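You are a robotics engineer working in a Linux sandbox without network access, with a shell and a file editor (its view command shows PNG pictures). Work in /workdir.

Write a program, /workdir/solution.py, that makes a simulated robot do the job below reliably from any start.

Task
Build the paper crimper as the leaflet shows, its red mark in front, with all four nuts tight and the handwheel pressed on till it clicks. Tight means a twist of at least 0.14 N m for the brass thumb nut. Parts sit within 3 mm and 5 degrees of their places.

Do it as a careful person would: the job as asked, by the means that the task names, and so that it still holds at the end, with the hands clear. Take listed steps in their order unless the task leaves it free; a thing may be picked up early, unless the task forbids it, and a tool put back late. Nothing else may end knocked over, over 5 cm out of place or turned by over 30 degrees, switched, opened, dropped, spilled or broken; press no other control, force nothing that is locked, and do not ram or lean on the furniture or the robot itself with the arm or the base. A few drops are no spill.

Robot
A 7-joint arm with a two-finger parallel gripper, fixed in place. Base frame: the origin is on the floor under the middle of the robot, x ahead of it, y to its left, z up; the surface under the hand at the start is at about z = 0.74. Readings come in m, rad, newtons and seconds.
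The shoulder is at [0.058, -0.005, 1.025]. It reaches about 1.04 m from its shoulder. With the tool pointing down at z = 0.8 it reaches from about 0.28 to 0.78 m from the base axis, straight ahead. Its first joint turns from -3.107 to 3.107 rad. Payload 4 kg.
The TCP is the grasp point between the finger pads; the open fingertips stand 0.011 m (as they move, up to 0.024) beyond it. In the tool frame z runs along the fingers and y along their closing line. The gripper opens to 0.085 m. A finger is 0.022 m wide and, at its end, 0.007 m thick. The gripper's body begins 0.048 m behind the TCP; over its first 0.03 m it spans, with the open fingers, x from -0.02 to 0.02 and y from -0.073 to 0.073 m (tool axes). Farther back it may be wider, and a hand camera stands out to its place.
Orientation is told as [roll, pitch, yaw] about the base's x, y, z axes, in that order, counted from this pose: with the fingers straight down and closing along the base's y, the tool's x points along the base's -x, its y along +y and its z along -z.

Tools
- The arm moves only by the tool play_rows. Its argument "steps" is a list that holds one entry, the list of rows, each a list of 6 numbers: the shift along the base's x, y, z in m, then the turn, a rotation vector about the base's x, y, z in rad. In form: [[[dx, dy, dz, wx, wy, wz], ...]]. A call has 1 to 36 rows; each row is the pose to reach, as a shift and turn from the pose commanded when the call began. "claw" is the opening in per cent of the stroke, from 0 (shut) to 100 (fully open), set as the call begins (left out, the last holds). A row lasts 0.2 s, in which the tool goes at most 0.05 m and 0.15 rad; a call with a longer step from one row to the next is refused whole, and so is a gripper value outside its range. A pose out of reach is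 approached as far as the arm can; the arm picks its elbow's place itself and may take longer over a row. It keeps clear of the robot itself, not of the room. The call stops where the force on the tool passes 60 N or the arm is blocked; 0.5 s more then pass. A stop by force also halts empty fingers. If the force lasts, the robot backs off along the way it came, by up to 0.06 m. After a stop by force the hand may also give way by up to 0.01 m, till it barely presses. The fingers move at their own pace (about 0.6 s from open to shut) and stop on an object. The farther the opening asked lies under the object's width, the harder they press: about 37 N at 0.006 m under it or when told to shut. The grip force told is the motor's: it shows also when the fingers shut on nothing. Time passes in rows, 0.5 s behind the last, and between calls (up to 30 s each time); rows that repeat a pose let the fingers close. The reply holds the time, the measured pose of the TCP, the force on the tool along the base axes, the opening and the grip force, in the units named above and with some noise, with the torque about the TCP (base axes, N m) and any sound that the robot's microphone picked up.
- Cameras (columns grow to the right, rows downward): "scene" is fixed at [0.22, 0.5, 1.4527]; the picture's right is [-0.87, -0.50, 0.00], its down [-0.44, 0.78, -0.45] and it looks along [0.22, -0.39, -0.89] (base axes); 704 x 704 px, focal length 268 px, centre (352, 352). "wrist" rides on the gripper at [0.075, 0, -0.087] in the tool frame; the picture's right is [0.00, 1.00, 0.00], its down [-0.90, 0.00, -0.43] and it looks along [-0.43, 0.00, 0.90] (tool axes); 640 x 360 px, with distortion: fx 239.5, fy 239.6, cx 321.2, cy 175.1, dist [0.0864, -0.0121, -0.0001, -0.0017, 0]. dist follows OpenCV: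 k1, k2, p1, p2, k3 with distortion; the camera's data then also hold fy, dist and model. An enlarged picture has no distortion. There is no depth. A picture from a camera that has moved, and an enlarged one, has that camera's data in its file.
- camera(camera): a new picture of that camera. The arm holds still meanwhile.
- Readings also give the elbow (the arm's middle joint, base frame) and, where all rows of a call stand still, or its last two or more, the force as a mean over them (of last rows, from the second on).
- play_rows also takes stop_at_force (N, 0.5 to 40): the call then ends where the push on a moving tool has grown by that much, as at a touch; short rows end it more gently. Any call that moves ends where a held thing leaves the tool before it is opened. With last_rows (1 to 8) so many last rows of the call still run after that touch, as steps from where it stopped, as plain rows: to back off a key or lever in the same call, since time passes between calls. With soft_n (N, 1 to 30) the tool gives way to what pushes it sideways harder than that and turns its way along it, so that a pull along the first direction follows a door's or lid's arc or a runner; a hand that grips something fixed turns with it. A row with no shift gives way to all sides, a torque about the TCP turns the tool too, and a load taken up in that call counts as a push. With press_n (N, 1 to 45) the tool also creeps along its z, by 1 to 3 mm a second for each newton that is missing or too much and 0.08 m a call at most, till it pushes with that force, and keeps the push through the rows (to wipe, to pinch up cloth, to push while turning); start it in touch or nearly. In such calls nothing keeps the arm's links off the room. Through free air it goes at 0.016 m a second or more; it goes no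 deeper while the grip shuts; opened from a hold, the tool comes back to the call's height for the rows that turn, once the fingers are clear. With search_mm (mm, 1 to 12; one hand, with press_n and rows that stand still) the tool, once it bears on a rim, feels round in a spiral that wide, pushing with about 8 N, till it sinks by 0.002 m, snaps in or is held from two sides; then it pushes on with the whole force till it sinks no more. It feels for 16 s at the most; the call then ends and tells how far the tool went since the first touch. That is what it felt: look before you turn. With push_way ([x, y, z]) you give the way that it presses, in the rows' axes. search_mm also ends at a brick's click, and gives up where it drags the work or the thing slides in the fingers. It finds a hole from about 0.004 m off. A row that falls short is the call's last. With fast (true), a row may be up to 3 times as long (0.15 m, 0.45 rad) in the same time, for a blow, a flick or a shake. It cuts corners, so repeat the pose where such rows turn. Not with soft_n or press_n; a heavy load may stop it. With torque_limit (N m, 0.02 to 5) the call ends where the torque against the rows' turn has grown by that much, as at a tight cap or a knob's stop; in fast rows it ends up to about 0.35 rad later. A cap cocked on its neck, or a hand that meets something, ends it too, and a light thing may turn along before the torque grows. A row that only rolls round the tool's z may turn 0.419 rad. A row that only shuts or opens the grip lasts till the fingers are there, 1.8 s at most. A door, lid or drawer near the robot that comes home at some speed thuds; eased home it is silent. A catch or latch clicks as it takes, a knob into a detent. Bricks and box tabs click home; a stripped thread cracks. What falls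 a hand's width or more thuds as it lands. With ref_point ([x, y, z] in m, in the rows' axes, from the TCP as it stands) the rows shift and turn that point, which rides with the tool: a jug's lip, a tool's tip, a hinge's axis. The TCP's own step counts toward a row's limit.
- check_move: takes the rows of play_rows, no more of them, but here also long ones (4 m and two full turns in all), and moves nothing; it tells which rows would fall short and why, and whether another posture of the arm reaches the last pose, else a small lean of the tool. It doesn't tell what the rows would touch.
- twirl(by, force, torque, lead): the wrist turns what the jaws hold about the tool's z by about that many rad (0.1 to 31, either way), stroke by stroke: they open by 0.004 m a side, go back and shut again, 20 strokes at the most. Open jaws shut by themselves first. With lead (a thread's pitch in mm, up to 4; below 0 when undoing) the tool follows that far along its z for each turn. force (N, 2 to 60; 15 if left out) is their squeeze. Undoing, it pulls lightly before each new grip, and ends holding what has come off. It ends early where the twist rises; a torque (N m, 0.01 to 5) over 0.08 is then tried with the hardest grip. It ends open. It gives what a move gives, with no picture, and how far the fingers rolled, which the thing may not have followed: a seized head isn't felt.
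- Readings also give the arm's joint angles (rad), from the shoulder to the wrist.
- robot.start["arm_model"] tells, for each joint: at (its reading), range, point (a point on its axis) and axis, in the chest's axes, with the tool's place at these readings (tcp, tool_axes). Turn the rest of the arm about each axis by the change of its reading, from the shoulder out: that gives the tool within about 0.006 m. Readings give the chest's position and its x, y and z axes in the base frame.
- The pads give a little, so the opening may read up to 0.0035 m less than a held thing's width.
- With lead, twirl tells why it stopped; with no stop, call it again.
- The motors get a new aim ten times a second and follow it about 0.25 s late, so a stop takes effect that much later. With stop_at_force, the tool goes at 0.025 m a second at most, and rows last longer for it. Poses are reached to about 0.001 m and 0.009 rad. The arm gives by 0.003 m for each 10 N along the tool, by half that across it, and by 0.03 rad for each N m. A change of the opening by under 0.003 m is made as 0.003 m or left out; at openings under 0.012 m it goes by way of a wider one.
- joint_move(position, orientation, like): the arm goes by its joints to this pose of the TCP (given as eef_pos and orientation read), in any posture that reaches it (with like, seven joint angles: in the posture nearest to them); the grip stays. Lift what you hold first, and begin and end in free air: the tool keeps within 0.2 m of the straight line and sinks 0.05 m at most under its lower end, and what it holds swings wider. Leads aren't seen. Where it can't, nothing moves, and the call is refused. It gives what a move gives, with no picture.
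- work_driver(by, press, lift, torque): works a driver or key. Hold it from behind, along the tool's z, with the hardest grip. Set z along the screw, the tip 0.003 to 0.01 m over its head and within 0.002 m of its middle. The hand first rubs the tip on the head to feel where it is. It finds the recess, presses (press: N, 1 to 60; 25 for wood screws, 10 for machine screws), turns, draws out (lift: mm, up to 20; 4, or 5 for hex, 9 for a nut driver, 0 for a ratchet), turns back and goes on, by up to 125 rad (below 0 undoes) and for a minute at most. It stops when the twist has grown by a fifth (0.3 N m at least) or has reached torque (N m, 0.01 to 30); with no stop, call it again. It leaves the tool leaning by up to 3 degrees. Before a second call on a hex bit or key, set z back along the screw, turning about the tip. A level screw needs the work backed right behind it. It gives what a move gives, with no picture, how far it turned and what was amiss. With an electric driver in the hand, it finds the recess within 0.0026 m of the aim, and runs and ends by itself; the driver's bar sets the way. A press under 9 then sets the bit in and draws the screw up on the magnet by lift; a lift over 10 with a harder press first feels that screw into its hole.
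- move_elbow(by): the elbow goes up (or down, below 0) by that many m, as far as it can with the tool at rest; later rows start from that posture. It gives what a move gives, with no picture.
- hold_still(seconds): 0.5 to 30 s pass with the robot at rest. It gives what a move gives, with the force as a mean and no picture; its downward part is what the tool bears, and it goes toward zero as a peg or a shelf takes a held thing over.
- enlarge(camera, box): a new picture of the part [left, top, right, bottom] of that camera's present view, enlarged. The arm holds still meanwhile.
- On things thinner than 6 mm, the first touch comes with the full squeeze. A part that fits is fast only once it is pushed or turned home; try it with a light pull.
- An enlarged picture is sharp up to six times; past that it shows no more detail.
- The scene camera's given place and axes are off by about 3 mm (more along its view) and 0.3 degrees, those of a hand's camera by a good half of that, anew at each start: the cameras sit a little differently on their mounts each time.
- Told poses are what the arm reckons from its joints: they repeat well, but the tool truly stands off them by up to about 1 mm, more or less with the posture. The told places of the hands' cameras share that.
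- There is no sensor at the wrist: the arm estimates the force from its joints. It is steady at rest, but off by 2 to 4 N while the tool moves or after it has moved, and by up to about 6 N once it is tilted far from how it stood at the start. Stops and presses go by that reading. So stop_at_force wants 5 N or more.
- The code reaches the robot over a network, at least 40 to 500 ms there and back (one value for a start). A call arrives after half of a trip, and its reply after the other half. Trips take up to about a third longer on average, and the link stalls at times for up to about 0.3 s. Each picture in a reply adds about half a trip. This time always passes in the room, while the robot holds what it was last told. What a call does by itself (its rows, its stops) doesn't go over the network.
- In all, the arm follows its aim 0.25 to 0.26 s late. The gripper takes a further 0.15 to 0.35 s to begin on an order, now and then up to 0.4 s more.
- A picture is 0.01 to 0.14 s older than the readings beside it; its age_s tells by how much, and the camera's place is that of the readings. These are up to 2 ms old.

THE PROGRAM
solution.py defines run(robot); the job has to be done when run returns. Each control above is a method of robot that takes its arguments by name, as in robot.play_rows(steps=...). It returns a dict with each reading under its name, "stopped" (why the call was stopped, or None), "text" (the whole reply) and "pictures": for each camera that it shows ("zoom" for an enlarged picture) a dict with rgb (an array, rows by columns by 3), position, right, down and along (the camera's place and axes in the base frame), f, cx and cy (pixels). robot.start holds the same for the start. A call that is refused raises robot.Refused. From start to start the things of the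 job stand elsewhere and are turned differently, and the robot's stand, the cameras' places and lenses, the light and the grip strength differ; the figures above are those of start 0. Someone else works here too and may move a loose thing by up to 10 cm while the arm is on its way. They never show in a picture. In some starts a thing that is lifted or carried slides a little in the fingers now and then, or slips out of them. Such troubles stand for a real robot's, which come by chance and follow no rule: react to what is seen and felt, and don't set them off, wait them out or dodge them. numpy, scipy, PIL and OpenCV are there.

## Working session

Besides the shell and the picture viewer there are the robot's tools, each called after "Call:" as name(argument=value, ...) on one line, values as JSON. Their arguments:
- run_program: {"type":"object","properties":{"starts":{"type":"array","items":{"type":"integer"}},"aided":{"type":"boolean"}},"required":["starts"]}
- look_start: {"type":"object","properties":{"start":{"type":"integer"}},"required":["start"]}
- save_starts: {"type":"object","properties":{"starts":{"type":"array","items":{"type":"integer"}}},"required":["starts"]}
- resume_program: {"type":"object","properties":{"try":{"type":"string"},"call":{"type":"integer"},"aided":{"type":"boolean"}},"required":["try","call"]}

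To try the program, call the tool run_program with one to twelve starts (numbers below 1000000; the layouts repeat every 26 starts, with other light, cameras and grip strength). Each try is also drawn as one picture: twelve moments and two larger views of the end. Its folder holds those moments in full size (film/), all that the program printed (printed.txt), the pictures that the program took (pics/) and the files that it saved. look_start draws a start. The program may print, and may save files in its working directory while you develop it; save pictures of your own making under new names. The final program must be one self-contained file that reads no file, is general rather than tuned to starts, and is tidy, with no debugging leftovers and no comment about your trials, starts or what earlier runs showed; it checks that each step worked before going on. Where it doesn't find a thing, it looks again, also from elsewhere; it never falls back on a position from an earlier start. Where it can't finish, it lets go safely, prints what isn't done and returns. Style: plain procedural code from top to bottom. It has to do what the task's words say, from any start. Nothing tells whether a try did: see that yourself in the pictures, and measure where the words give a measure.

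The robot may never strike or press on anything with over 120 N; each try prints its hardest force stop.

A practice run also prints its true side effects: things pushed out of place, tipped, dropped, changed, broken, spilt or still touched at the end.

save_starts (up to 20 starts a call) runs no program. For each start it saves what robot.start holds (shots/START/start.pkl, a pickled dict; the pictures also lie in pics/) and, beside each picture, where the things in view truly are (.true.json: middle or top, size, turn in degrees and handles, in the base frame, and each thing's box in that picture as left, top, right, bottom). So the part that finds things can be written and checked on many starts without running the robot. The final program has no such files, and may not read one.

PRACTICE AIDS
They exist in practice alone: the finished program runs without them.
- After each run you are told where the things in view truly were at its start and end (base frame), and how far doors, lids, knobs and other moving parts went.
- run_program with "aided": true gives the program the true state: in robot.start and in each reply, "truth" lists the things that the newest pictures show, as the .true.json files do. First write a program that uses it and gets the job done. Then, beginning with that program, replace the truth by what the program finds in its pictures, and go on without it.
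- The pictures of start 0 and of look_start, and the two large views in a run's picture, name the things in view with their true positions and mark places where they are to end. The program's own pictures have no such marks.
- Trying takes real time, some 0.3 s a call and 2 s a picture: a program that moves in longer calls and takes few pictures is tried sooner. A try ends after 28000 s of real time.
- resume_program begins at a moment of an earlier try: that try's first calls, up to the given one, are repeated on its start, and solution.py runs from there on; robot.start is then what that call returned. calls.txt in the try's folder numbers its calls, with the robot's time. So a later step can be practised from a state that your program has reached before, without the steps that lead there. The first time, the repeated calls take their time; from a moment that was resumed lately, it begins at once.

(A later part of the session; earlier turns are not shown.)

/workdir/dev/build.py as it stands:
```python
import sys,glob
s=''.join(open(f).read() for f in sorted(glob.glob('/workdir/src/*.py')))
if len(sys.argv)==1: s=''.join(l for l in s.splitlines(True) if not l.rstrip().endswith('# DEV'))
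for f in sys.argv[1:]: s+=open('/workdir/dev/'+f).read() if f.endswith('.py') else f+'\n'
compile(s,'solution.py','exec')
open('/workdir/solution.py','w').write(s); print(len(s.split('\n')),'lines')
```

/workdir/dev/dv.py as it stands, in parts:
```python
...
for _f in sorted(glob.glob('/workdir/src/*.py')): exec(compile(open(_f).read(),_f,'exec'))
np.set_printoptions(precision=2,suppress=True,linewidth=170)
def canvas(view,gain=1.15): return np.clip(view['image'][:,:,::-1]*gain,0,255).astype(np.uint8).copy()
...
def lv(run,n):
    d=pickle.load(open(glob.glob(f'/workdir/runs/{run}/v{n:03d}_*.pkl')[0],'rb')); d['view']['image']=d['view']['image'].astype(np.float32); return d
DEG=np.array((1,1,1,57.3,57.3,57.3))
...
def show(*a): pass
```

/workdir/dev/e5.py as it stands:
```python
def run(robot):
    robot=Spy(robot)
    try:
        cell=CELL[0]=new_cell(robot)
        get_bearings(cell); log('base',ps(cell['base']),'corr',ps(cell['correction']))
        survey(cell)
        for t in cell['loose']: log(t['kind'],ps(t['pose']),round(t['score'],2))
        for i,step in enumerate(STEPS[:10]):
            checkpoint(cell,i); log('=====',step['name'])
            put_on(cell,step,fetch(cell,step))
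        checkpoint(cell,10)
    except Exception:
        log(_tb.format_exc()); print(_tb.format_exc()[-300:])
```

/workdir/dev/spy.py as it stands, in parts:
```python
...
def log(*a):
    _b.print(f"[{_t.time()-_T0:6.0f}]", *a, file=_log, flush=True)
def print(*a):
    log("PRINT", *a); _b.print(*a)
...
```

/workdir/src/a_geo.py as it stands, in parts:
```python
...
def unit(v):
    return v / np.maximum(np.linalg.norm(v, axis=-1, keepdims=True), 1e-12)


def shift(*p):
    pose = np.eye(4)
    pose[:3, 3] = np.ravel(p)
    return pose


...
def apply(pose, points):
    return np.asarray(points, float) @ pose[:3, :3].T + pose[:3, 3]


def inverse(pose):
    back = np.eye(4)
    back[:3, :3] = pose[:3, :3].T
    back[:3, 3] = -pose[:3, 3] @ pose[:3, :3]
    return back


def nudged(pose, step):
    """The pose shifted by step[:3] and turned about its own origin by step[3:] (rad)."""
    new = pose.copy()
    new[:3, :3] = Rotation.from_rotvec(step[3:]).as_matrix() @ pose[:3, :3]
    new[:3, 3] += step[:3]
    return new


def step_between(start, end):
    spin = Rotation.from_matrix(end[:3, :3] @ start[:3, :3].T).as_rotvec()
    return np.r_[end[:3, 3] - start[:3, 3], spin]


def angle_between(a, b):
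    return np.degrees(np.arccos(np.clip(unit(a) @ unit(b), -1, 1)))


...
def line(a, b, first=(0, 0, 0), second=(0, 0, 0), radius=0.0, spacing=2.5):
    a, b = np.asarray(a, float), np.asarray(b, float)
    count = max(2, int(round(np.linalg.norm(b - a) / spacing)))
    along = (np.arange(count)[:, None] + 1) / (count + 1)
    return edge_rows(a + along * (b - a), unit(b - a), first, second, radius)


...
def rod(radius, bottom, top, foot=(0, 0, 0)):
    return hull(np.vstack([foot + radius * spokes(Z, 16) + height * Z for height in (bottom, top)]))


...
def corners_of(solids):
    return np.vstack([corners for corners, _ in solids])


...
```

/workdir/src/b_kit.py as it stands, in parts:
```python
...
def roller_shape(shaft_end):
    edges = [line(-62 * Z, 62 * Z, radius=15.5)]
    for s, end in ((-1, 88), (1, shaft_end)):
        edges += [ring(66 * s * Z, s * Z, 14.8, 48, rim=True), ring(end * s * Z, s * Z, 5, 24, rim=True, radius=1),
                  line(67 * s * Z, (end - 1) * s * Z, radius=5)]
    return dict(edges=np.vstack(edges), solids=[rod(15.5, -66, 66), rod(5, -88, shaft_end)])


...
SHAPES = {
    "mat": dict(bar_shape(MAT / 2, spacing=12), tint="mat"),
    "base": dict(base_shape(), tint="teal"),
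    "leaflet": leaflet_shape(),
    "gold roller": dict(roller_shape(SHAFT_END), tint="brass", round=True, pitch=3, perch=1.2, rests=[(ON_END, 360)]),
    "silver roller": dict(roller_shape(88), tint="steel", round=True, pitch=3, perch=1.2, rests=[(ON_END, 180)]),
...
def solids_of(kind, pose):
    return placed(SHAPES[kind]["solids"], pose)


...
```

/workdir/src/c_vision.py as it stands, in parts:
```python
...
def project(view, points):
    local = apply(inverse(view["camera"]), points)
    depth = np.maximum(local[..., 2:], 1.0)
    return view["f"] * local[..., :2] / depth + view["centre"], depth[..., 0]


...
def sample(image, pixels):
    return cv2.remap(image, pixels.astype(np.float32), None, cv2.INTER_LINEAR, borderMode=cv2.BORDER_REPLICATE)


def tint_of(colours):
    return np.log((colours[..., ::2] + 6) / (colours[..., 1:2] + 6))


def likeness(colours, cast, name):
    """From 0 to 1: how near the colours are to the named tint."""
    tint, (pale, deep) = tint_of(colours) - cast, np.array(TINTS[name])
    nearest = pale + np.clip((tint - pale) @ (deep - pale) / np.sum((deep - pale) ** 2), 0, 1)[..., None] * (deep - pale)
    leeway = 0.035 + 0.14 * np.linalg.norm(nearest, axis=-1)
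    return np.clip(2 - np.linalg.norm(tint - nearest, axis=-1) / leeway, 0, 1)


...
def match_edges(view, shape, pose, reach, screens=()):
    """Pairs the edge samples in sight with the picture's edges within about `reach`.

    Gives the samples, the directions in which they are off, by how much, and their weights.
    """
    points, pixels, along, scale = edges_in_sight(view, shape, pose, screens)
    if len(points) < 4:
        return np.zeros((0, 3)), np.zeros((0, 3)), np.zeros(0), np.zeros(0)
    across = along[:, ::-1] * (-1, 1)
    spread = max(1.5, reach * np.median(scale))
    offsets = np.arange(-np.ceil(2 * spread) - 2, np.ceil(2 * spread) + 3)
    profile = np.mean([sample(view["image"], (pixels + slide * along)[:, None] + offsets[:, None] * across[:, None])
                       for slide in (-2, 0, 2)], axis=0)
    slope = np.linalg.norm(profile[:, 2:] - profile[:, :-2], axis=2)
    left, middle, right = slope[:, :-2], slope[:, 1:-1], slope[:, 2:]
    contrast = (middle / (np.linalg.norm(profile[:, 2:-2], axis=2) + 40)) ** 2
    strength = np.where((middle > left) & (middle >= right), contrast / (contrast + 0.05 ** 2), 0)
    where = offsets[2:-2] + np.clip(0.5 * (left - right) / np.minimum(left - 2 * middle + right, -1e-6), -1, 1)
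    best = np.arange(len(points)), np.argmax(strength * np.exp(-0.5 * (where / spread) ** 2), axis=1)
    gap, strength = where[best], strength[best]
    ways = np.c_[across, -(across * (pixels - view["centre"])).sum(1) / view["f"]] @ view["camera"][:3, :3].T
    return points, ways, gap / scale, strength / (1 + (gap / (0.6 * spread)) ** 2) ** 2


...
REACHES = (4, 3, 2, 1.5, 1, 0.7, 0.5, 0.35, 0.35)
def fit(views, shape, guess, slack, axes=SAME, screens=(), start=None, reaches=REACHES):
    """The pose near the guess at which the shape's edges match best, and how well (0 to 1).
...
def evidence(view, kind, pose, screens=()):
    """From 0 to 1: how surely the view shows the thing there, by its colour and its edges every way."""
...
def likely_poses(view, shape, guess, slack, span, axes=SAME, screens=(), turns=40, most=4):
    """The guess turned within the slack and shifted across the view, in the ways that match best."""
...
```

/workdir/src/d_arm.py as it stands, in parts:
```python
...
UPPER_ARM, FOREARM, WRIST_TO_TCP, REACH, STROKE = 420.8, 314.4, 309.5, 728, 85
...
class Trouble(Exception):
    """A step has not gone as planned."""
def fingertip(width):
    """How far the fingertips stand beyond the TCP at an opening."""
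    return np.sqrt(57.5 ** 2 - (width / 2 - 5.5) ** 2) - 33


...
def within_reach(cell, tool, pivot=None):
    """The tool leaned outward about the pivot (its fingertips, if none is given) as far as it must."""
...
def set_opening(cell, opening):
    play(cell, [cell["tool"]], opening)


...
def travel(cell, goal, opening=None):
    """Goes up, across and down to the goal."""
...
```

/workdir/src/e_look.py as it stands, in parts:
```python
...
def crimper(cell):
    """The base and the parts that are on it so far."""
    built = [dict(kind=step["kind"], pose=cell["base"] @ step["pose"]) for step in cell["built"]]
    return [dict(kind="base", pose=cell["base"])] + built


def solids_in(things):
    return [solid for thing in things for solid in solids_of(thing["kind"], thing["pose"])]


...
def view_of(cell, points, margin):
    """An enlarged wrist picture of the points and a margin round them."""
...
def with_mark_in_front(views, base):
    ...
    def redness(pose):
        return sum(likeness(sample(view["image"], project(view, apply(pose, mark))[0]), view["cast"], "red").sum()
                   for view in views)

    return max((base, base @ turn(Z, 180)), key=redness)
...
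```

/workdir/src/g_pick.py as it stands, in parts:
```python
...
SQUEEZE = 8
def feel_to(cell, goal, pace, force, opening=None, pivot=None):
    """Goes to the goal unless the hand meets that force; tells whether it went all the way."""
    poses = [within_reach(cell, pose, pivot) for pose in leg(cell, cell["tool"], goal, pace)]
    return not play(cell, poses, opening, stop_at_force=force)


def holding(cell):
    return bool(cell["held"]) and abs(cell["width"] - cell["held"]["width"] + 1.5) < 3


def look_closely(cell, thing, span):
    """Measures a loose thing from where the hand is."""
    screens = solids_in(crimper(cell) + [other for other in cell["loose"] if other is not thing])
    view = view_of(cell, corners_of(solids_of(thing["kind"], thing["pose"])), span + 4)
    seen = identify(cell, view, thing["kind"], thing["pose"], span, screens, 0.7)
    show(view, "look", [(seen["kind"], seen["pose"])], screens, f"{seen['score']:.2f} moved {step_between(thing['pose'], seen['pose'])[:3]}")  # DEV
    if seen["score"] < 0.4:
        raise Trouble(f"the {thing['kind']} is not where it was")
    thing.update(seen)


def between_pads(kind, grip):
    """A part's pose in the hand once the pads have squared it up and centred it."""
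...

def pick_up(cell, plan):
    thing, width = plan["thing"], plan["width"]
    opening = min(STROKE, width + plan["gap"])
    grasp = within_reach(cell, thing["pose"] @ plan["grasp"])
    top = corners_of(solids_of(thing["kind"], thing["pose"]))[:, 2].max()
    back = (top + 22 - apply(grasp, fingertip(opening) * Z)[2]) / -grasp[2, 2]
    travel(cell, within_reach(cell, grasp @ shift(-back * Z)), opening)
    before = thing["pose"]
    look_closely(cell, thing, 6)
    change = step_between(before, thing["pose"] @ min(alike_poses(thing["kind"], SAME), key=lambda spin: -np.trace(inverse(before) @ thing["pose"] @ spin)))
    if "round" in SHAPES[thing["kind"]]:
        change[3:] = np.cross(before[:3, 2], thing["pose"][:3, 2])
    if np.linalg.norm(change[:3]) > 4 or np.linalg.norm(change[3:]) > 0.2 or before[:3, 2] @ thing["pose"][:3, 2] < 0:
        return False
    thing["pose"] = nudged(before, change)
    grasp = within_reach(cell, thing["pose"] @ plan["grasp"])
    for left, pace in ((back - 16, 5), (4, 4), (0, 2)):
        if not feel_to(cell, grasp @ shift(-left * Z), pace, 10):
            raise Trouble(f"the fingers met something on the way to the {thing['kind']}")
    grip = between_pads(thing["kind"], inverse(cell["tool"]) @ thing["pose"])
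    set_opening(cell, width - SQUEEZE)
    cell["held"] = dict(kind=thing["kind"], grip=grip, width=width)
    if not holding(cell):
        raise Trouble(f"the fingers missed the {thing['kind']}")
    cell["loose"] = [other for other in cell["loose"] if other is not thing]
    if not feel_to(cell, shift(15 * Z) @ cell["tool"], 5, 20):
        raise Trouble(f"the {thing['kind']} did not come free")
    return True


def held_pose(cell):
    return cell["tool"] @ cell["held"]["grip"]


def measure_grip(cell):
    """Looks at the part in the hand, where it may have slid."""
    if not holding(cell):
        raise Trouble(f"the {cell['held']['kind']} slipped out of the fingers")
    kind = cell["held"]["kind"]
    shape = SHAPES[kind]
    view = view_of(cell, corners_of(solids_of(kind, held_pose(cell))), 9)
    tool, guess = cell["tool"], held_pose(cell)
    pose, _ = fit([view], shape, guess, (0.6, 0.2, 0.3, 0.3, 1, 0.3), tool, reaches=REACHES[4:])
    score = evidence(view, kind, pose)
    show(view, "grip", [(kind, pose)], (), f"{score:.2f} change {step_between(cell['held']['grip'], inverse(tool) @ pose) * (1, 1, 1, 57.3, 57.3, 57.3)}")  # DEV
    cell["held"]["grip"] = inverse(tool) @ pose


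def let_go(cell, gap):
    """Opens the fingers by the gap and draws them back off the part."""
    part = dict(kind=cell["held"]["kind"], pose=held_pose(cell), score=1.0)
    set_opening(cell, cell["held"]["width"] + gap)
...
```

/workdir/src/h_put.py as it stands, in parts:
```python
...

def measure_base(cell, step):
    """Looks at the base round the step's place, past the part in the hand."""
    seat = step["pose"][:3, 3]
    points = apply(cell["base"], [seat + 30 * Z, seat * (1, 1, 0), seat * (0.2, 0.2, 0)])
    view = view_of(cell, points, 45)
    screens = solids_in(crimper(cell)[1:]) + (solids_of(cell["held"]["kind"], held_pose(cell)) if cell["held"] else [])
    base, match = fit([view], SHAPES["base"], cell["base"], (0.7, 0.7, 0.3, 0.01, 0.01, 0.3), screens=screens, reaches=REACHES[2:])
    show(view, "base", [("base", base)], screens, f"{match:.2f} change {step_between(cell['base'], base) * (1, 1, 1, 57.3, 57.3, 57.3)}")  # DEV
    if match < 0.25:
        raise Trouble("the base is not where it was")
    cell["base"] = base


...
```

View /tmp/a.png

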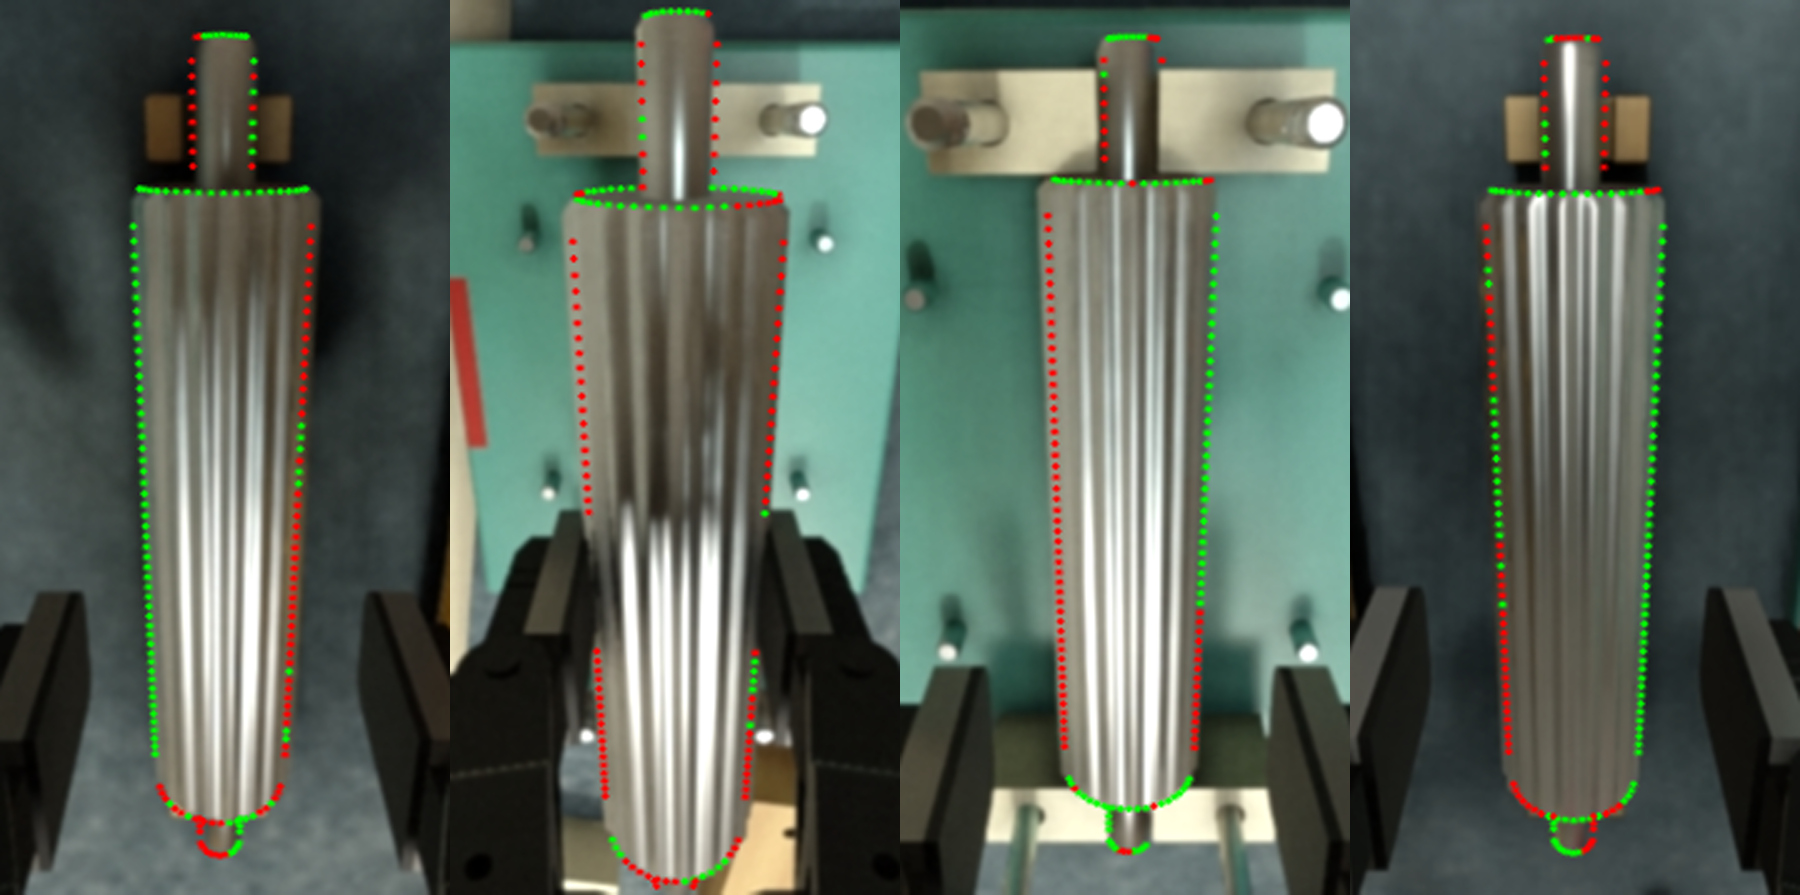

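```bash
cd /workdir && python3 - <<'EOF'
def sub(f,a,b):
    s=open(f).read(); assert s.count(a)==1,(f,a,s.count(a)); open(f,'w').write(s.replace(a,b))
open('dev/ed.py','w').write('''def sub(f,a,b):
    f='/workdir/src/'+f; s=open(f).read(); assert s.count(a)==1,(f,a,s.count(a)); open(f,'w').write(s.replace(a,b))
def func(f,name,new):
    """replace a top-level function"""
    import re
    f='/workdir/src/'+f; s=open(f).read()
    m=re.search(r'^(@[^\\n]*\\n)?def '+name+r'\\(.*?(?=\\n\\n\\n|\\Z)',s,re.S|re.M); assert m,name
    new=new.strip('\\n')
    if new: s=s[:m.start()]+new+('\\n' if m.end()==len(s) else '')+s[m.end():]
    else: s=s[:m.start()-2]+s[m.end()+1:]
    open(f,'w').write(s)
''')
exec(open('dev/ed.py').read())
sub('b_kit.py','edges = [line(-62 * Z, 62 * Z, radius=15.5)]','edges = [line(-62 * Z, 62 * Z, radius=16)]')
sub('b_kit.py','solids=[rod(15.5, -66, 66), rod(5, -88, shaft_end)])','solids=[rod(15.5, -66, 66), rod(5, -88, shaft_end)], flutes=0.5)')
sub('c_vision.py','''    spread = max(1.5, reach * np.median(scale))
    offsets = np.arange(-np.ceil(2 * spread) - 2, np.ceil(2 * spread) + 3)
''','''    spread, leeway = max(1.5, reach * np.median(scale)), shape.get("flutes", 0) * np.median(scale)
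    offsets = np.arange(-np.ceil(2 * spread + leeway) - 2, np.ceil(2 * spread + leeway) + 3)
''')
sub('c_vision.py','''    best = np.arange(len(points)), np.argmax(strength * np.exp(-0.5 * (where / spread) ** 2), axis=1)
    gap, strength = where[best], strength[best]
''','''    miss = np.maximum(np.abs(where) - leeway, 0) / spread
    best = np.arange(len(points)), np.argmax(strength * np.exp(-0.5 * miss ** 2), axis=1)
''')
sub('c_vision.py','''    return points, ways, gap / scale, strength / (1 + (gap / (0.6 * spread)) ** 2) ** 2''','''    return points, ways, where[best] / scale, strength[best] / (1 + (miss[best] / 0.6) ** 2) ** 2''')
sub('e_look.py','''        return sum(likeness(sample(view["image"], project(view, apply(pose, mark))[0]), view["cast"], "red").sum()
                   for view in views)
''','''        return np.mean([tint_of(sample(view["image"], project(view, apply(pose, mark))[0]))[..., 0] for view in views])
''')
func('g_pick.py','pick_up','''
def pick_up(cell, plan):
    """Takes the plan's thing; gives False, with the hand above it, if it no longer lies as planned."""
    thing, width, planned = plan["thing"], plan["width"], plan["thing"]["pose"]
    opening = min(STROKE, width + plan["gap"])
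    grasp = within_reach(cell, planned @ plan["grasp"])
    top = corners_of(solids_of(thing["kind"], planned))[:, 2].max()
    back = (top + 22 - apply(grasp, fingertip(opening) * Z)[2]) / -grasp[2, 2]
    travel(cell, within_reach(cell, grasp @ shift(-back * Z)), opening)
    look_closely(cell, thing, 6)
    change = step_between(planned, thing["pose"])
    if "round" in SHAPES[thing["kind"]]:
        change[3:] = unit(np.cross(planned[:3, 2], thing["pose"][:3, 2])) * np.radians(angle_between(planned[:3, 2], thing["pose"][:3, 2]))
    if np.linalg.norm(change[:3]) > 4 or np.linalg.norm(change[3:]) > 0.2:
        return False
    thing["pose"] = nudged(planned, change)
    grasp = within_reach(cell, thing["pose"] @ plan["grasp"])
    for left, pace in ((back - 16, 5), (4, 4), (0, 2)):
        if not feel_to(cell, grasp @ shift(-left * Z), pace, 10):
            raise Trouble(f"the fingers met something on the way to the {thing['kind']}")
    grip = between_pads(thing["kind"], inverse(cell["tool"]) @ thing["pose"])
    set_opening(cell, width - SQUEEZE)
    cell["held"] = dict(kind=thing["kind"], grip=grip, width=width)
    if not holding(cell):
        raise Trouble(f"the fingers missed the {thing['kind']}")
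    cell["loose"] = [other for other in cell["loose"] if other is not thing]
    if not feel_to(cell, shift(15 * Z) @ cell["tool"], 5, 20):
        raise Trouble(f"the {thing['kind']} did not come free")
    return True
''')
func('g_pick.py','measure_grip','''
def measure_grip(cell):
    """Looks at the part in the hand, where it may have slid."""
    kind = cell["held"]["kind"]
    if not holding(cell):
        raise Trouble(f"the {kind} slipped out of the fingers")
    view = view_of(cell, corners_of(solids_of(kind, held_pose(cell))), 12)
    shape, tool, guess = SHAPES[kind], cell["tool"], held_pose(cell)
    pose, _ = fit([view], shape, guess, (0.6, 0.2, 0.3, 0.3, 1, 0.3), tool, reaches=REACHES[4:])
    score = evidence(view, kind, pose) + 0.06
    slack = (4, 0.2, 4, 0.3, 10, 0.3)
    for start in [guess] + likely_poses(view, shape, guess, slack, 10, tool, turns=24):
        slid, _ = fit([view], shape, guess, slack, tool, start=start, reaches=REACHES[1:])
        score, pose = max((score, pose), (evidence(view, kind, slid), slid), key=lambda pair: pair[0])
    show(view, "grip", [(kind, pose)], (), f"{score:.2f} change {step_between(cell['held']['grip'], inverse(tool) @ pose) * (1, 1, 1, 57.3, 57.3, 57.3)}")  # DEV
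    cell["held"]["grip"] = inverse(tool) @ pose
''')
func('h_put.py','measure_base','''
def measure_base(cell):
    """Looks at the base, past the part in the hand."""
    view = view_of(cell, corners_of(solids_of("base", cell["base"])[:1]), 4)
    screens = solids_in(crimper(cell)[1:]) + (solids_of(cell["held"]["kind"], held_pose(cell)) if cell["held"] else [])
    base, match = fit([view], SHAPES["base"], cell["base"], (0.7, 0.7, 0.3, 0.01, 0.01, 0.3), screens=screens, reaches=REACHES[2:])
    show(view, "base", [("base", base)], screens, f"{match:.2f} change {step_between(cell['base'], base) * (1, 1, 1, 57.3, 57.3, 57.3)}")  # DEV
    if match < 0.25:
        raise Trouble("the base is not where it was")
    cell["base"] = base
''')
sub('h_put.py','measure_base(cell, step)','measure_base(cell)')
sub('g_pick.py','if seen["score"] < 0.4:','if seen["score"] < 0.35:')
EOF
sed -i 's/^np.set_printoptions/import warnings; warnings.filterwarnings("ignore")\nnp.set_printoptions/' dev/spy.py
sed -i 's/^np.set_printoptions/import warnings; warnings.filterwarnings("ignore")\nnp.set_printoptions/' dev/dv.py
cat > /tmp/t13.py <<'EOF'
exec(open('dev/dv.py').read())
for run,n in (('008_start0',13),('008_start0',14),('008_start0',15),('008_start0',19),('008_start1',11),('008_start1',12)):
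    d=lv(run,n); v=d['view']; k,p=d['items'][0]
    q,m=fit([v],SHAPES[k],p,(1,1,.3,.3,.3,.3),screens=d['screens'],reaches=REACHES[3:])
    print(n,step_between(p,q)*DEG,m,evidence(v,k,q,d['screens']))
EOF
python3 /tmp/t13.py; python3 dev/build.py spy.py show.py e5.py
```

```text
13 [ 0.29  0.13 -0.38  0.03 -0.05 -0.07] 0.8745471394610779 0.8374953254096867
14 [-0.4  -0.43 -0.08 -0.23 -0.23  0.02] 0.8725510770114553 0.8528585652138827
15 [ 0.03 -0.05  0.46 -0.12 -0.21  0.37] 0.8134260605171623 0.7810547467030267
19 [ 0.34  0.46  0.27 -0.03 -0.08  0.27] 0.8838161596534593 0.5369356979069306
11 [ 0.3   0.19 -0.57 -0.07 -0.16 -0.03] 0.8541173305721826 0.8346707361624542
12 [-0.21 -0.27 -0.11 -0.1  -0.1  -0.25] 0.8287607939281203 0.6157865746272912
1435 lines
```

Call:
run_program(starts=[0,1,3,6])

```text
start 0: the program ran to its end; ended at 445 s after 255 calls; force stops 0; side effects: none; picture: runs/009_start0/film.png
truly, at the start (base frame, m): crimper base middle [0.51, 0.336, 0.798], turned 145.0 degrees; bearing block middle [0.146, 0.441, 0.764], turned -162.0 degrees; bearing block middle [0.283, 0.604, 0.764], turned -102.0 degrees; bearing block middle [0.339, 0.53, 0.764], turned -45.0 degrees; bearing block middle [0.226, 0.533, 0.764], turned 138.0 degrees; silver fluted roller middle [0.399, 0.236, 0.765], turned 45.0 degrees; gold fluted roller middle [0.358, 0.186, 0.765], turned 45.0 degrees; feed table middle [0.289, 0.438, 0.768], turned -45.0 degrees; paper guide peg middle [0.494, 0.121, 0.761], turned 48.0 degrees; bearing cap middle [0.561, 0.179, 0.752], turned -65.0 degrees; feed table middle [0.231, 0.333, 0.768], turned 63.0 degrees; paper guide peg middle [0.545, 0.052, 0.761], turned -92.0 degrees; bearing cap middle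 [0.8, 0.149, 0.751], turned 134.0 degrees; brass thumb nut middle [0.692, 0.176, 0.753], turned -45.0 degrees; brass thumb nut middle [0.728, 0.141, 0.753], turned -45.0 degrees; brass thumb nut middle [0.634, 0.131, 0.753], turned -5.0 degrees
truly, at the end (base frame, m): crimper base middle [0.51, 0.336, 0.798], turned 145.0 degrees; bearing block middle [0.448, 0.378, 0.778], turned -35.0 degrees; bearing block middle [0.448, 0.379, 0.81], turned 145.0 degrees; gold fluted roller middle [0.5, 0.343, 0.82], turned -125.0 degrees; feed table middle [0.535, 0.373, 0.782], turned 145.0 degrees; bearing cap middle [0.448, 0.379, 0.83], turned -34.0 degrees; feed table middle [0.484, 0.3, 0.782], turned -35.0 degrees; brass thumb nut middle [0.634, 0.131, 0.753], turned -5.0 degrees; brass thumb nut middle [0.685, 0.098, 0.753], turned -45.0 degrees; pink handwheel middle [0.563, 0.119, 0.773], turned 45.0 degrees; crimper project board middle [0.445, 0.282, 0.752], turned -45.0 degrees; crimper leaflet middle [0.669, 0.529, 0.873], turned -45.0 degrees

start 1: the program ran to its end; ended at 367 s after 166 calls; force stops 0; side effects: crimper block0 is still touched; picture: runs/009_start1/film.png
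truly, at the start (base frame, m): crimper base middle [0.426, 0.454, 0.798], turned -43.0 degrees; bearing block middle [0.334, 0.622, 0.764], turned 139.0 degrees; bearing block middle [0.274, 0.65, 0.764], turned -78.0 degrees; bearing block middle [0.153, 0.672, 0.764], turned -35.0 degrees; bearing block middle [0.227, 0.49, 0.764], turned 180.0 degrees; silver fluted roller middle [0.341, 0.362, 0.765], turned 47.0 degrees; gold fluted roller middle [0.303, 0.31, 0.765], turned 47.0 degrees; feed table middle [0.226, 0.58, 0.768], turned 137.0 degrees; paper guide peg middle [0.454, 0.291, 0.761], turned 92.0 degrees; bearing cap middle [0.441, 0.148, 0.751], turned 135.0 degrees; feed table middle [0.138, 0.509, 0.768], turned 60.0 degrees; paper guide peg middle [0.516, 0.114, 0.761], turned 50.0 degrees; bearing cap middle [0.591, 0.385, 0.752], turned 30.0 degrees; brass thumb nut middle [0.637, 0.313, 0.753], turned -43.0 degrees; brass thumb nut middle [0.673, 0.279, 0.753], turned -43.0 degrees; brass thumb nut middle [0.607, 0.272, 0.753], turned 61.0 degrees
truly, at the end (base frame, m): crimper base middle [0.426, 0.454, 0.798], turned -43.0 degrees; bearing block middle [0.371, 0.506, 0.875], turned 137.0 degrees; bearing block middle [0.481, 0.403, 0.778], turned -43.0 degrees; bearing block middle [0.371, 0.505, 0.778], turned -43.0 degrees; bearing block middle [0.227, 0.49, 0.764], turned 180.0 degrees; silver fluted roller middle [0.426, 0.454, 0.788], turned 47.0 degrees; gold fluted roller middle [0.303, 0.31, 0.765], turned 47.0 degrees; feed table middle [0.457, 0.486, 0.782], turned 137.0 degrees; paper guide peg middle [0.454, 0.291, 0.761], turned 92.0 degrees; bearing cap middle [0.441, 0.148, 0.751], turned 135.0 degrees; feed table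 middle [0.396, 0.422, 0.782], turned 137.0 degrees; paper guide peg middle [0.516, 0.114, 0.761], turned 50.0 degrees; bearing cap middle [0.591, 0.385, 0.752], turned 30.0 degrees; brass thumb nut middle [0.637, 0.313, 0.753], turned -43.0 degrees; brass thumb nut middle [0.673, 0.279, 0.753], turned -43.0 degrees; brass thumb nut middle [0.607, 0.273, 0.753], turned 61.0 degrees
ack (most recent call last):
  File "solution.py", line 1431, in run
    put_on(cell,step,fetch(cell,step))
    ~~~~~~^^^^^^^^^^^^^^^^^^^^^^^^^^^^
  File "solution.py", line 1346, in put_on
    raise Trouble(f"the {step['name']} did not go on")
<run_path>.Trouble: the upper left block did not go on

start 3: the program ran to its end; ended at 222 s after 107 calls; force stops 0; side effects: crimper roller0 is still touched; picture: runs/009_start3/film.png
truly, at the start (base frame, m): crimper base middle [0.346, 0.466, 0.798], turned -45.0 degrees; bearing block middle [0.239, 0.595, 0.764], turned -160.0 degrees; bearing block middle [0.098, 0.643, 0.764], turned 50.0 degrees; bearing block middle [0.197, 0.671, 0.764], turned -45.0 degrees; bearing block middle [0.15, 0.578, 0.764], turned -69.0 degrees; silver fluted roller middle [0.257, 0.377, 0.765], turned 45.0 degrees; gold fluted roller middle [0.217, 0.327, 0.765], turned 45.0 degrees; feed table middle [0.183, 0.511, 0.768], turned 45.0 degrees; paper guide peg middle [0.385, 0.197, 0.761], turned 48.0 degrees; bearing cap middle [0.55, 0.4, 0.749], turned -145.0 degrees; feed table middle [0.009, 0.542, 0.768], turned 53.0 degrees; paper guide peg middle [0.383, 0.33, 0.761], turned -149.0 degrees; bearing cap middle [0.346, 0.162, 0.751], turned 76.0 degrees; brass thumb nut middle [0.551, 0.317, 0.753], turned -45.0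 degrees; brass thumb nut middle [0.586, 0.282, 0.753], turned -45.0 degrees; brass thumb nut middle [0.508, 0.275, 0.753], turned -45.0 degrees
truly, at the end (base frame, m): crimper base middle [0.346, 0.466, 0.798], turned -45.0 degrees; bearing block middle [0.239, 0.595, 0.764], turned -160.0 degrees; bearing block middle [0.293, 0.519, 0.778], turned -45.0 degrees; bearing block middle [0.399, 0.413, 0.778], turned -45.0 degrees; bearing block middle [0.15, 0.578, 0.764], turned -69.0 degrees; silver fluted roller middle [0.346, 0.466, 0.816], turned 45.0 degrees; gold fluted roller middle [0.217, 0.327, 0.765], turned 45.0 degrees; feed table middle [0.183, 0.511, 0.768], turned 45.0 degrees; paper guide peg middle [0.385, 0.197, 0.761], turned 48.0 degrees; feed table middle [0.009, 0.542, 0.768], turned 53.0 degrees; paper guide peg middle [0.383, 0.33, 0.761], turned -149.0 degrees; bearing cap middle [0.346, 0.162, 0.751], turned 76.0 degrees; brass thumb nut middle [0.551, 0.317, 0.753], turned -45.0 degrees; brass thumb nut middle [0.586, 0.282, 0.753], turned -45.0 degrees; brass thumb nut middle [0.508, 0.275, 0.753], turned -45.0 degrees; brass thumb nut middle [0.527, 0.237, 0.753], turned 14.0 degrees
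ceback (most recent call last):
  File "solution.py", line 1431, in run
    put_on(cell,step,fetch(cell,step))
    ~~~~~~^^^^^^^^^^^^^^^^^^^^^^^^^^^^
  File "solution.py", line 1346, in put_on
    raise Trouble(f"the {step['name']} did not go on")
<run_path>.Trouble: the silver roller did not go on

start 6: the program ran to its end; ended at 363 s after 187 calls; force stops 0; side effects: crimper block2 is still touched; picture: runs/009_start6/film.png
truly, at the start (base frame, m): crimper base middle [0.452, 0.36, 0.798], turned -45.0 degrees; bearing block middle [0.374, 0.494, 0.764], turned -45.0 degrees; bearing block middle [0.209, 0.313, 0.764], turned -174.0 degrees; bearing block middle [0.124, 0.48, 0.764], turned 166.0 degrees; bearing block middle [0.278, 0.655, 0.764], turned 165.0 degrees; silver fluted roller middle [0.363, 0.271, 0.765], turned 45.0 degrees; gold fluted roller middle [0.323, 0.221, 0.765], turned 45.0 degrees; feed table middle [0.254, 0.473, 0.768], turned -45.0 degrees; paper guide peg middle [0.488, 0.082, 0.761], turned 114.0 degrees; bearing cap middle [0.558, 0.252, 0.752], turned -20.0 degrees; feed table middle [0.203, 0.555, 0.768], turned -132.0 degrees; paper guide peg middle [0.546, 0.034, 0.761], turned 79.0 degrees; bearing cap middle [0.777, 0.176, 0.749], turned 112.0 degrees; brass thumb nut middle [0.657, 0.211, 0.753], turned -45.0 degrees; brass thumb nut middle [0.692, 0.176, 0.753], turned -45.0 degrees; brass thumb nut middle [0.614, 0.169, 0.753], turned -45.0 degrees
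truly, at the end (base frame, m): crimper base middle [0.452, 0.36, 0.798], turned -45.0 degrees; bearing block middle [0.4, 0.413, 0.778], turned -45.0 degrees; bearing block middle [0.209, 0.313, 0.764], turned -174.0 degrees; bearing block middle [0.401, 0.415, 0.875], turned 135.0 degrees; bearing block middle [0.505, 0.307, 0.778], turned 135.0 degrees; silver fluted roller middle [0.452, 0.359, 0.788], turned 45.0 degrees; gold fluted roller middle [0.323, 0.221, 0.765], turned 45.0 degrees; feed table middle [0.421, 0.328, 0.782], turned 135.0 degrees; paper guide peg middle [0.488, 0.082, 0.761], turned 114.0 degrees; bearing cap middle [0.558, 0.252, 0.752], turned -20.0 degrees; feed table middle [0.484, 0.391, 0.782], turned 135.0 degrees; paper guide peg middle [0.546, 0.034, 0.761], turned 79.0 degrees; bearing cap middle [0.777, 0.176, 0.749], turned 112.0 degrees; brass thumb nut middle [0.657, 0.211, 0.753], turned -45.0 degrees; brass thumb nut middle [0.692, 0.176, 0.753], turned -45.0 degrees; brass thumb nut middle [0.615, 0.169, 0.753], turned -45.0 degrees
ack (most recent call last):
  File "solution.py", line 1431, in run
    put_on(cell,step,fetch(cell,step))
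    ~~~~~~^^^^^^^^^^^^^^^^^^^^^^^^^^^^
  File "solution.py", line 1346, in put_on
    raise Trouble(f"the {step['name']} did not go on")
<run_path>.Trouble: the upper left block did not go on
```

```bash
cd /workdir && cat > dev/lg.sh <<'EOF'
#!/bin/bash
# lg.sh run from to [calls]  : compact log
f=/workdir/runs/$1/log.txt
sed -n "/$2/,/$3/p" $f | { if [ -z "$4" ]; then grep -v "^\[ *[0-9]*\] #"; else grep -v "enlarge"; fi; } | sed -E "s/ q=\[[^]]*\]//; s/play_rows \{'steps': //; s/'stop_at_force'/saf/; s/np.float64//; s/^\[ *[0-9]*\] //; s/\[\('[a-z ]*', '//; s/'\)\]//; s/  +/ /g; s/\[ /[/g; s/the force on the tool changed by as much as asked/FORCE/; s/([0-9]\.[0-9][0-9])[0-9]+/\1/g" | cut -c1-${W:-220}
EOF
chmod +x dev/lg.sh; dev/lg.sh 009_start1 "== upper left" "Traceback" 1 | tail -32; echo; dev/lg.sh 009_start3 "== silver" "Traceback" 1 | tail -34
```

```text
#142 '3 rows to [0.2 0. -4.2 -0.2 -0.2 -0.2]', saf: 10} -> t=323.6 p=[334.1 622.7 788.2] o=[0.3 0.2 -131.3] F=[0.1, -2.2, 0.2] M=[0.29, -0.15, 0.13] w=30.0 g=0.0 
#143 '1 rows to [0. 0. 0. 0. 0. 0.]', 'claw': 9.41} -> t=325.1 p=[334. 622.6 788. ] o=[0.3 0.2 -131.3] F=[0.1, -2.2, 0.3] M=[0.28, -0.16, 0.13] w=16.0 g=25.1 ['mean force: [0.02, -2.13, 0.2]']
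#144 '4 rows to [0. 0. 15. -0. -0. -0.]', saf: 20} -> t=327.1 p=[334. 622.7 803.4] o=[0.3 0.2 -131.3] F=[0.3, -1.4, -1.8] M=[0.22, -0.06, 0.01] w=16.0 g=25.1 
#145 '10 rows to [37.9 -117.1 99.2 0.2 0.3 -1.6]'} -> t=330.2 p=[371.2 505.4 902.5] o=[0. -0.1 -132.5] F=[0.3, -1.4, -1.8] M=[0.16, 0.02, 0.07] w=16.0 g=25.5 ['mean force: [0.3, -1.77, -1.5]']
v034 grip [370.65 504.76 877.56] rpy [0.1 0.5 47.8] 0.78 change [0.05 -0.04 -0.06 0.19 -0.14 -0.24]
v035 base [425.98 454.31 761.98] rpy [-0. 0. -42.9] 0.58 change [-0.14 0.46 0.13 0. -0. 0.07]
#148 '5 rows to [0.2 0.4 -8.7 0.3 -0.4 -0.6]', saf: 8} -> t=334.2 p=[371.4 506. 893.9] o=[-0.2 0.3 -133.6] F=[1.1, -2.4, -0.3] M=[0.2, 0.23, 0.21] w=16.0 g=25.4 
#149 '2 rows to [0.2 -0. -3.7 -0.2 -0.3 0.5]', saf: 8} -> t=335.7 p=[371.6 506. 889.9] o=[0.3 0.5 -133. ] F=[1.5, -1.4, 1.2] M=[0.18, 0.19, 0.19] w=16.0 g=25.7 
lined up [0.14 -0.06 55.21] rpy [-0.1 -0.2 0.1]
#150 '7 rows to [-0. -0. -6.2 -0.1 0.2 -0.1]', saf: 8} -> t=338.1 p=[371.5 505.8 883.2] o=[0.3 0.5 -133. ] F=[0.7, -1.3, 0.3] M=[0.21, 0.1, 0.17] w=16.0 g=25.4 
#151 '12 rows to [0.1 0.2 -45.5 -0.1 0.2 -0.1]', saf: 12} -> t=340.4 p=[371.4 505.6 873.4] o=[0.3 0.5 -133. ] F=[0.4, -2.1, -0.7] M=[0.35, 0.05, 0.19] w=16.0 g=25.3 stopped in row 6: the force on the tool changed by as m
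left 38.70 [0.4 -2.1 -0.7]
#152 '7 rows to [0.2 0.4 25.3 -0.1 0.2 -0.1]', saf: 25} -> t=342.9 p=[371.6 506.5 899.7] o=[0. -0.1 -133. ] F=[0.5, -0.2, -0.9] M=[0.03, 0.01, -0.06] w=16.0 g=25.0 
v036 grip [371.21 505.55 874.88] rpy [0.1 0.9 47.2] 0.73 change [-0.05 0.01 -0.06 0.07 -0.36 0.07]
v037 base [425.91 454.32 762.08] rpy [-0. 0. -42.9] 0.62 change [-0.07 0.01 0.11 0. -0. -0. ]
#155 '3 rows to [-0.6 -0.4 -5.6 0.6 -0.7 -0. ]', saf: 8} -> t=346.3 p=[371.5 506.3 893.2] o=[0.3 0.5 -133. ] F=[0.4, -2.5, 0.4] M=[0.39, -0.06, 0.07] w=16.0 g=25.4 
#156 '2 rows to [-0.1 -0.4 -3. 0.1 -0.1 -0. ]', saf: 8} -> t=347.7 p=[371.2 505. 890.8] o=[0.2 1. -133. ] F=[0.6, -1.5, 0.4] M=[0.25, -0.02, 0.11] w=16.0 g=25.7 
lined up [-0.66 -0.46 56.06] rpy [0.1 -0.4 0. ]
#157 '8 rows to [0.2 0.9 -7.1 -0.3 0.2 -0. ]', saf: 8} -> t=350.3 p=[371.4 506.1 883.9] o=[0.2 0.5 -133.4] F=[1.5, -1.8, 0.7] M=[0.13, 0.21, 0.17] w=16.0 g=25.3 
#158 '12 rows to [-0. -0.2 -46.2 0.1 -0.2 0.4]', saf: 12} -> t=352.5 p=[371.2 506. 873.3] o=[0.2 0.6 -133.4] F=[-0.8, -0.9, 0.0] M=[0.0, -0.19, 0.26] w=16.0 g=24.7 stopped in row 6: the force on the tool changed by as mu
left 38.55 [-0.8 -0.9 0. ]
#159 '7 rows to [0.2 -0.1 25.4 -0. -0.1 0.4]', saf: 25} -> t=355.0 p=[371.4 506.2 899.2] o=[0.2 0.7 -132.9] F=[0.5, -1.5, -1.8] M=[0.15, -0.06, -0.06] w=16.0 g=25.2 
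v038 grip [371.19 505.73 874.26] rpy [-0.1 0.1 47.3] 0.76 change [0.01 -0.02 -0.03 -0. -0.01 0.04]
v039 base [425.96 454.53 762.02] rpy [-0. 0. -42.9] 0.65 change [0.05 0.21 -0.06 0. -0. -0.02]
#162 '3 rows to [-0.2 -0.2 -5. 0.1 -0. -0.2]', saf: 8} -> t=358.5 p=[371.3 506.4 894. ] o=[0.2 0.6 -132.9] F=[0.5, -0.7, 0.2] M=[0.1, -0.04, 0.11] w=16.0 g=25.7 
#163 '2 rows to [0.2 -0.2 -3.9 0. -0.1 -0.1]', saf: 8} -> t=359.9 p=[372.4 506.1 890. ] o=[0.2 0.6 -132.9] F=[-0.1, -1.1, 0.8] M=[0.22, -0.13, 0.18] w=16.0 g=25.5 
lined up [0.55 -0.69 55.35] rpy [0.1 0.1 0.1]
#164 '7 rows to [-0.9 0.1 -6.4 0. -0.1 -0.1]', saf: 8} -> t=362.3 p=[370.9 506. 883.7] o=[0.7 0.8 -132.9] F=[0.8, -2.0, -0.2] M=[0.35, 0.0, 0.08] w=16.0 g=25.3 
#165 '12 rows to [0.6 0.2 -46.1 0.2 0.4 -0.1]', saf: 12} -> t=364.4 p=[370.8 506.1 873.7] o=[0.7 0.8 -132.9] F=[0.0, -1.6, 0.8] M=[0.17, 0.0, -0.01] w=16.0 g=25.8 stopped in row 6: the force on the tool changed by as muc
left 39.05 [0. -1.6 0.8]
#166 '7 rows to [0.7 0.1 24.9 0.2 0.4 -0.1]', saf: 25} -> t=366.9 p=[371.3 506.5 899. ] o=[0. 1.2 -132.9] F=[1.0, -0.4, -2.6] M=[0.01, 0.14, 0.07] w=16.0 g=25.5 
Traceback (most recent call last):

v015 grip [346.69 465.03 880.84] rpy [-1.2 88.9 -46. ] 0.56 change [-0.24 -0.01 -3.77 0.03 -1.1 -0.3 ]
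v016 base [346.46 465.6 762.28] rpy [-0. 0. -44.9] 0.76 change [0.04 0.2 -0.04 -0. -0. 0.09]
#83 '13 rows to [-0.1 0.4 -61.1 0.8 0.8 -0.2]', saf: 10} -> t=185.5 p=[345. 466.3 832.5] o=[0.4 1. -45. ] F=[-1.5, -0.1, -3.3] M=[0.02, -0.29, 0.05] w=30.8 g=34.6 
v017 grip [345.79 465.99 820.32] rpy [-0.1 89.5 -44.8] 0.62 change [-0.05 0.06 0.05 0.01 -0.07 -0.05]
v018 base [346.4 465.74 762.29] rpy [-0. 0. -45.] 0.78 change [-0.06 0.14 0.01 -0. -0. -0.02]
#86 '3 rows to [0.6 -0.5 -5.8 0.3 0.4 -0.2]', saf: 8} -> t=188.2 p=[346.6 466.4 827.3] o=[0.5 1.8 -45.1] F=[-1.4, -0.9, -2.2] M=[-0.01, -0.23, -0.06] w=30.8 g=34.2 
#87 '2 rows to [-0.7 -0.4 -3.5 -0.3 -0.2 -0.2]', saf: 8} -> t=189.4 p=[345.6 465.9 823.5] o=[0.1 1.4 -45.6] F=[-0.1, -1.2, -1.5] M=[0.08, -0.15, 0.07] w=30.8 g=33.9 
lined up [-22.24 -0.39 -0.11] rpy [0.3 -0. -0.3]
#88 '7 rows to [0.3 0.1 -6.2 0.2 -0.2 0.3]', saf: 8} -> t=191.6 p=[345.8 465.5 817.2] o=[0.4 1.3 -45.2] F=[-0.9, -1.6, -1.5] M=[0.34, -0.12, -0.04] w=30.8 g=34.0 
#89 '4 rows to [0.1 0.5 -12.9 0.1 0. -0.1]', saf: 12} -> t=193.2 p=[346.2 466.5 805.2] o=[0.4 1. -45.3] F=[-0.8, -2.7, 0.1] M=[0.23, -0.27, 0.05] w=30.8 g=33.6 
#90 '9 rows to [-0.3 -0.5 -6.4 0.3 0.2 0. ]', saf: 6} -> t=195.5 p=[346.1 466.1 804.7] o=[0.8 1.4 -45.3] F=[0.5, -2.2, -2.1] M=[0.35, -0.02, 0.05] w=30.8 g=33.6 stopped in row 7: the force on the tool changed by as much 
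left 3.44 [0.5 -2.2 -2.1]
#91 '7 rows to [-0.2 -0.1 27.6 -0.3 0.2 0. ]', saf: 25} -> t=197.7 p=[345.8 466.4 832.7] o=[0.5 1.8 -45.3] F=[-0.8, 0.1, -4.4] M=[0.02, -0.16, 0.1] w=30.8 g=34.0 
v019 grip [345.88 466.51 819.65] rpy [25.1 89.9 -19.9] 0.64 change [0.38 0. 0.11 0.01 -0.44 0.03]
v020 base [346.42 465.63 762.32] rpy [-0. 0. -45.] 0.78 change [0.01 -0.11 0.03 -0. -0. -0.01]
#94 '3 rows to [0.6 -0.8 -4.6 0.1 0.1 0.1]', saf: 8} -> t=200.3 p=[346.6 465.7 827.6] o=[0.5 1.8 -45.3] F=[-1.3, -0.3, -3.3] M=[0.14, -0.26, 0.01] w=30.8 g=34.0 
#95 '2 rows to [-0.3 -0.1 -3.7 0. 0.1 0.1]', saf: 8} -> t=201.5 p=[346. 465.7 823.8] o=[0.5 1.8 -45.2] F=[-1.0, -1.2, -2.7] M=[0.09, -0.23, 0.06] w=30.8 g=34.4 
lined up [-22.41 -0.08 -0.25] rpy [-0.1 -0.1 0.1]
#96 '7 rows to [0.3 -0.1 -6.4 0. 0.1 -0.1]', saf: 8} -> t=203.7 p=[346.1 465.3 817.8] o=[0.2 2.2 -45.3] F=[-0.1, -0.3, -2.0] M=[0.09, -0.02, 0.01] w=30.8 g=34.7 
#97 '4 rows to [0.2 0.3 -13.4 -0. -0.4 0. ]', saf: 12} -> t=205.3 p=[346.2 465.3 804.9] o=[0.5 1.6 -45.3] F=[-1.8, -1.4, -0.2] M=[0.06, -0.32, 0.06] w=30.8 g=34.0 
#98 '8 rows to [0.1 0.3 -6. 0.1 0.2 -0. ]', saf: 6} -> t=207.2 p=[346.4 465.1 805. ] o=[0.4 1.6 -45.3] F=[-1.1, -0.7, -1.6] M=[0.07, -0.26, 0.03] w=30.8 g=34.4 stopped in row 6: the force on the tool changed by as much a
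left 3.61 [-1.1 -0.7 -1.6]
#99 '7 rows to [-0.1 0.5 27.4 0.2 0.1 -0. ]', saf: 25} -> t=209.4 p=[346.2 466.3 832.7] o=[0.5 1.8 -45.3] F=[-0.5, -0.7, -2.9] M=[0.04, -0.2, 0.02] w=30.8 g=34.5 
v021 grip [346.37 466.35 819.49] rpy [7. 89.7 -38. ] 0.65 change [0.16 0.03 0.04 0.01 -0.18 -0.02]
v022 base [346.44 465.59 762.19] rpy [-0. 0. -45.] 0.79 change [0.02 -0.04 -0.13 -0. -0. 0.01]
#102 '3 rows to [0.2 -0.7 -4.5 0.2 0.2 0.1]', saf: 8} -> t=212.1 p=[346.1 465.4 827.2] o=[0.1 2.2 -45.3] F=[-0.2, -1.3, -2.8] M=[0.17, -0.12, 0.05] w=30.8 g=34.4 
#103 '2 rows to [0.3 -0. -3.4 0.1 -0.4 0. ]', saf: 8} -> t=213.3 p=[347.2 465.9 824.7] o=[1. 2.1 -45.2] F=[-0.5, -0.9, -2.1] M=[0.16, -0.1, 0.09] w=30.8 g=33.9 
lined up [-23.41 1.06 0.18] rpy [-0.1 0.1 0.5]
#104 '8 rows to [-0.8 -0.5 -7.4 -0.4 0.3 -0.1]', saf: 8} -> t=215.7 p=[346.5 464.5 816.1] o=[0.4 1.8 -45.2] F=[-0.9, 0.5, -2.4] M=[-0.12, -0.16, 0.06] w=30.8 g=33.8 
#105 '3 rows to [-0.1 0.9 -11.8 0.2 0.1 -0.1]', saf: 12} -> t=217.1 p=[346.5 466.1 805.1] o=[0.1 2. -45.3] F=[-1.4, -1.8, -1.0] M=[0.24, -0.34, -0.01] w=30.8 g=34.0 
#106 '8 rows to [-0.1 -0.7 -6.3 0.3 -0.2 -0. ]', saf: 6} -> t=219.2 p=[346.3 465.7 805.1] o=[0.3 2.1 -45.3] F=[-0.5, -0.3, -1.0] M=[-0.01, -0.29, 0.1] w=30.8 g=33.8 stopped in row 6: the force on the tool changed by as m
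left 3.80 [-0.5 -0.3 -1. ]
#107 '7 rows to [0.1 -0.3 27.2 0. -0.2 0. ]', saf: 25} -> t=221.6 p=[345.9 465.8 831.8] o=[0.6 1.9 -45.3] F=[-1.8, -0.1, -4.2] M=[0.03, -0.38, 0.06] w=30.8 g=34.3 
Traceback (most recent call last):
```

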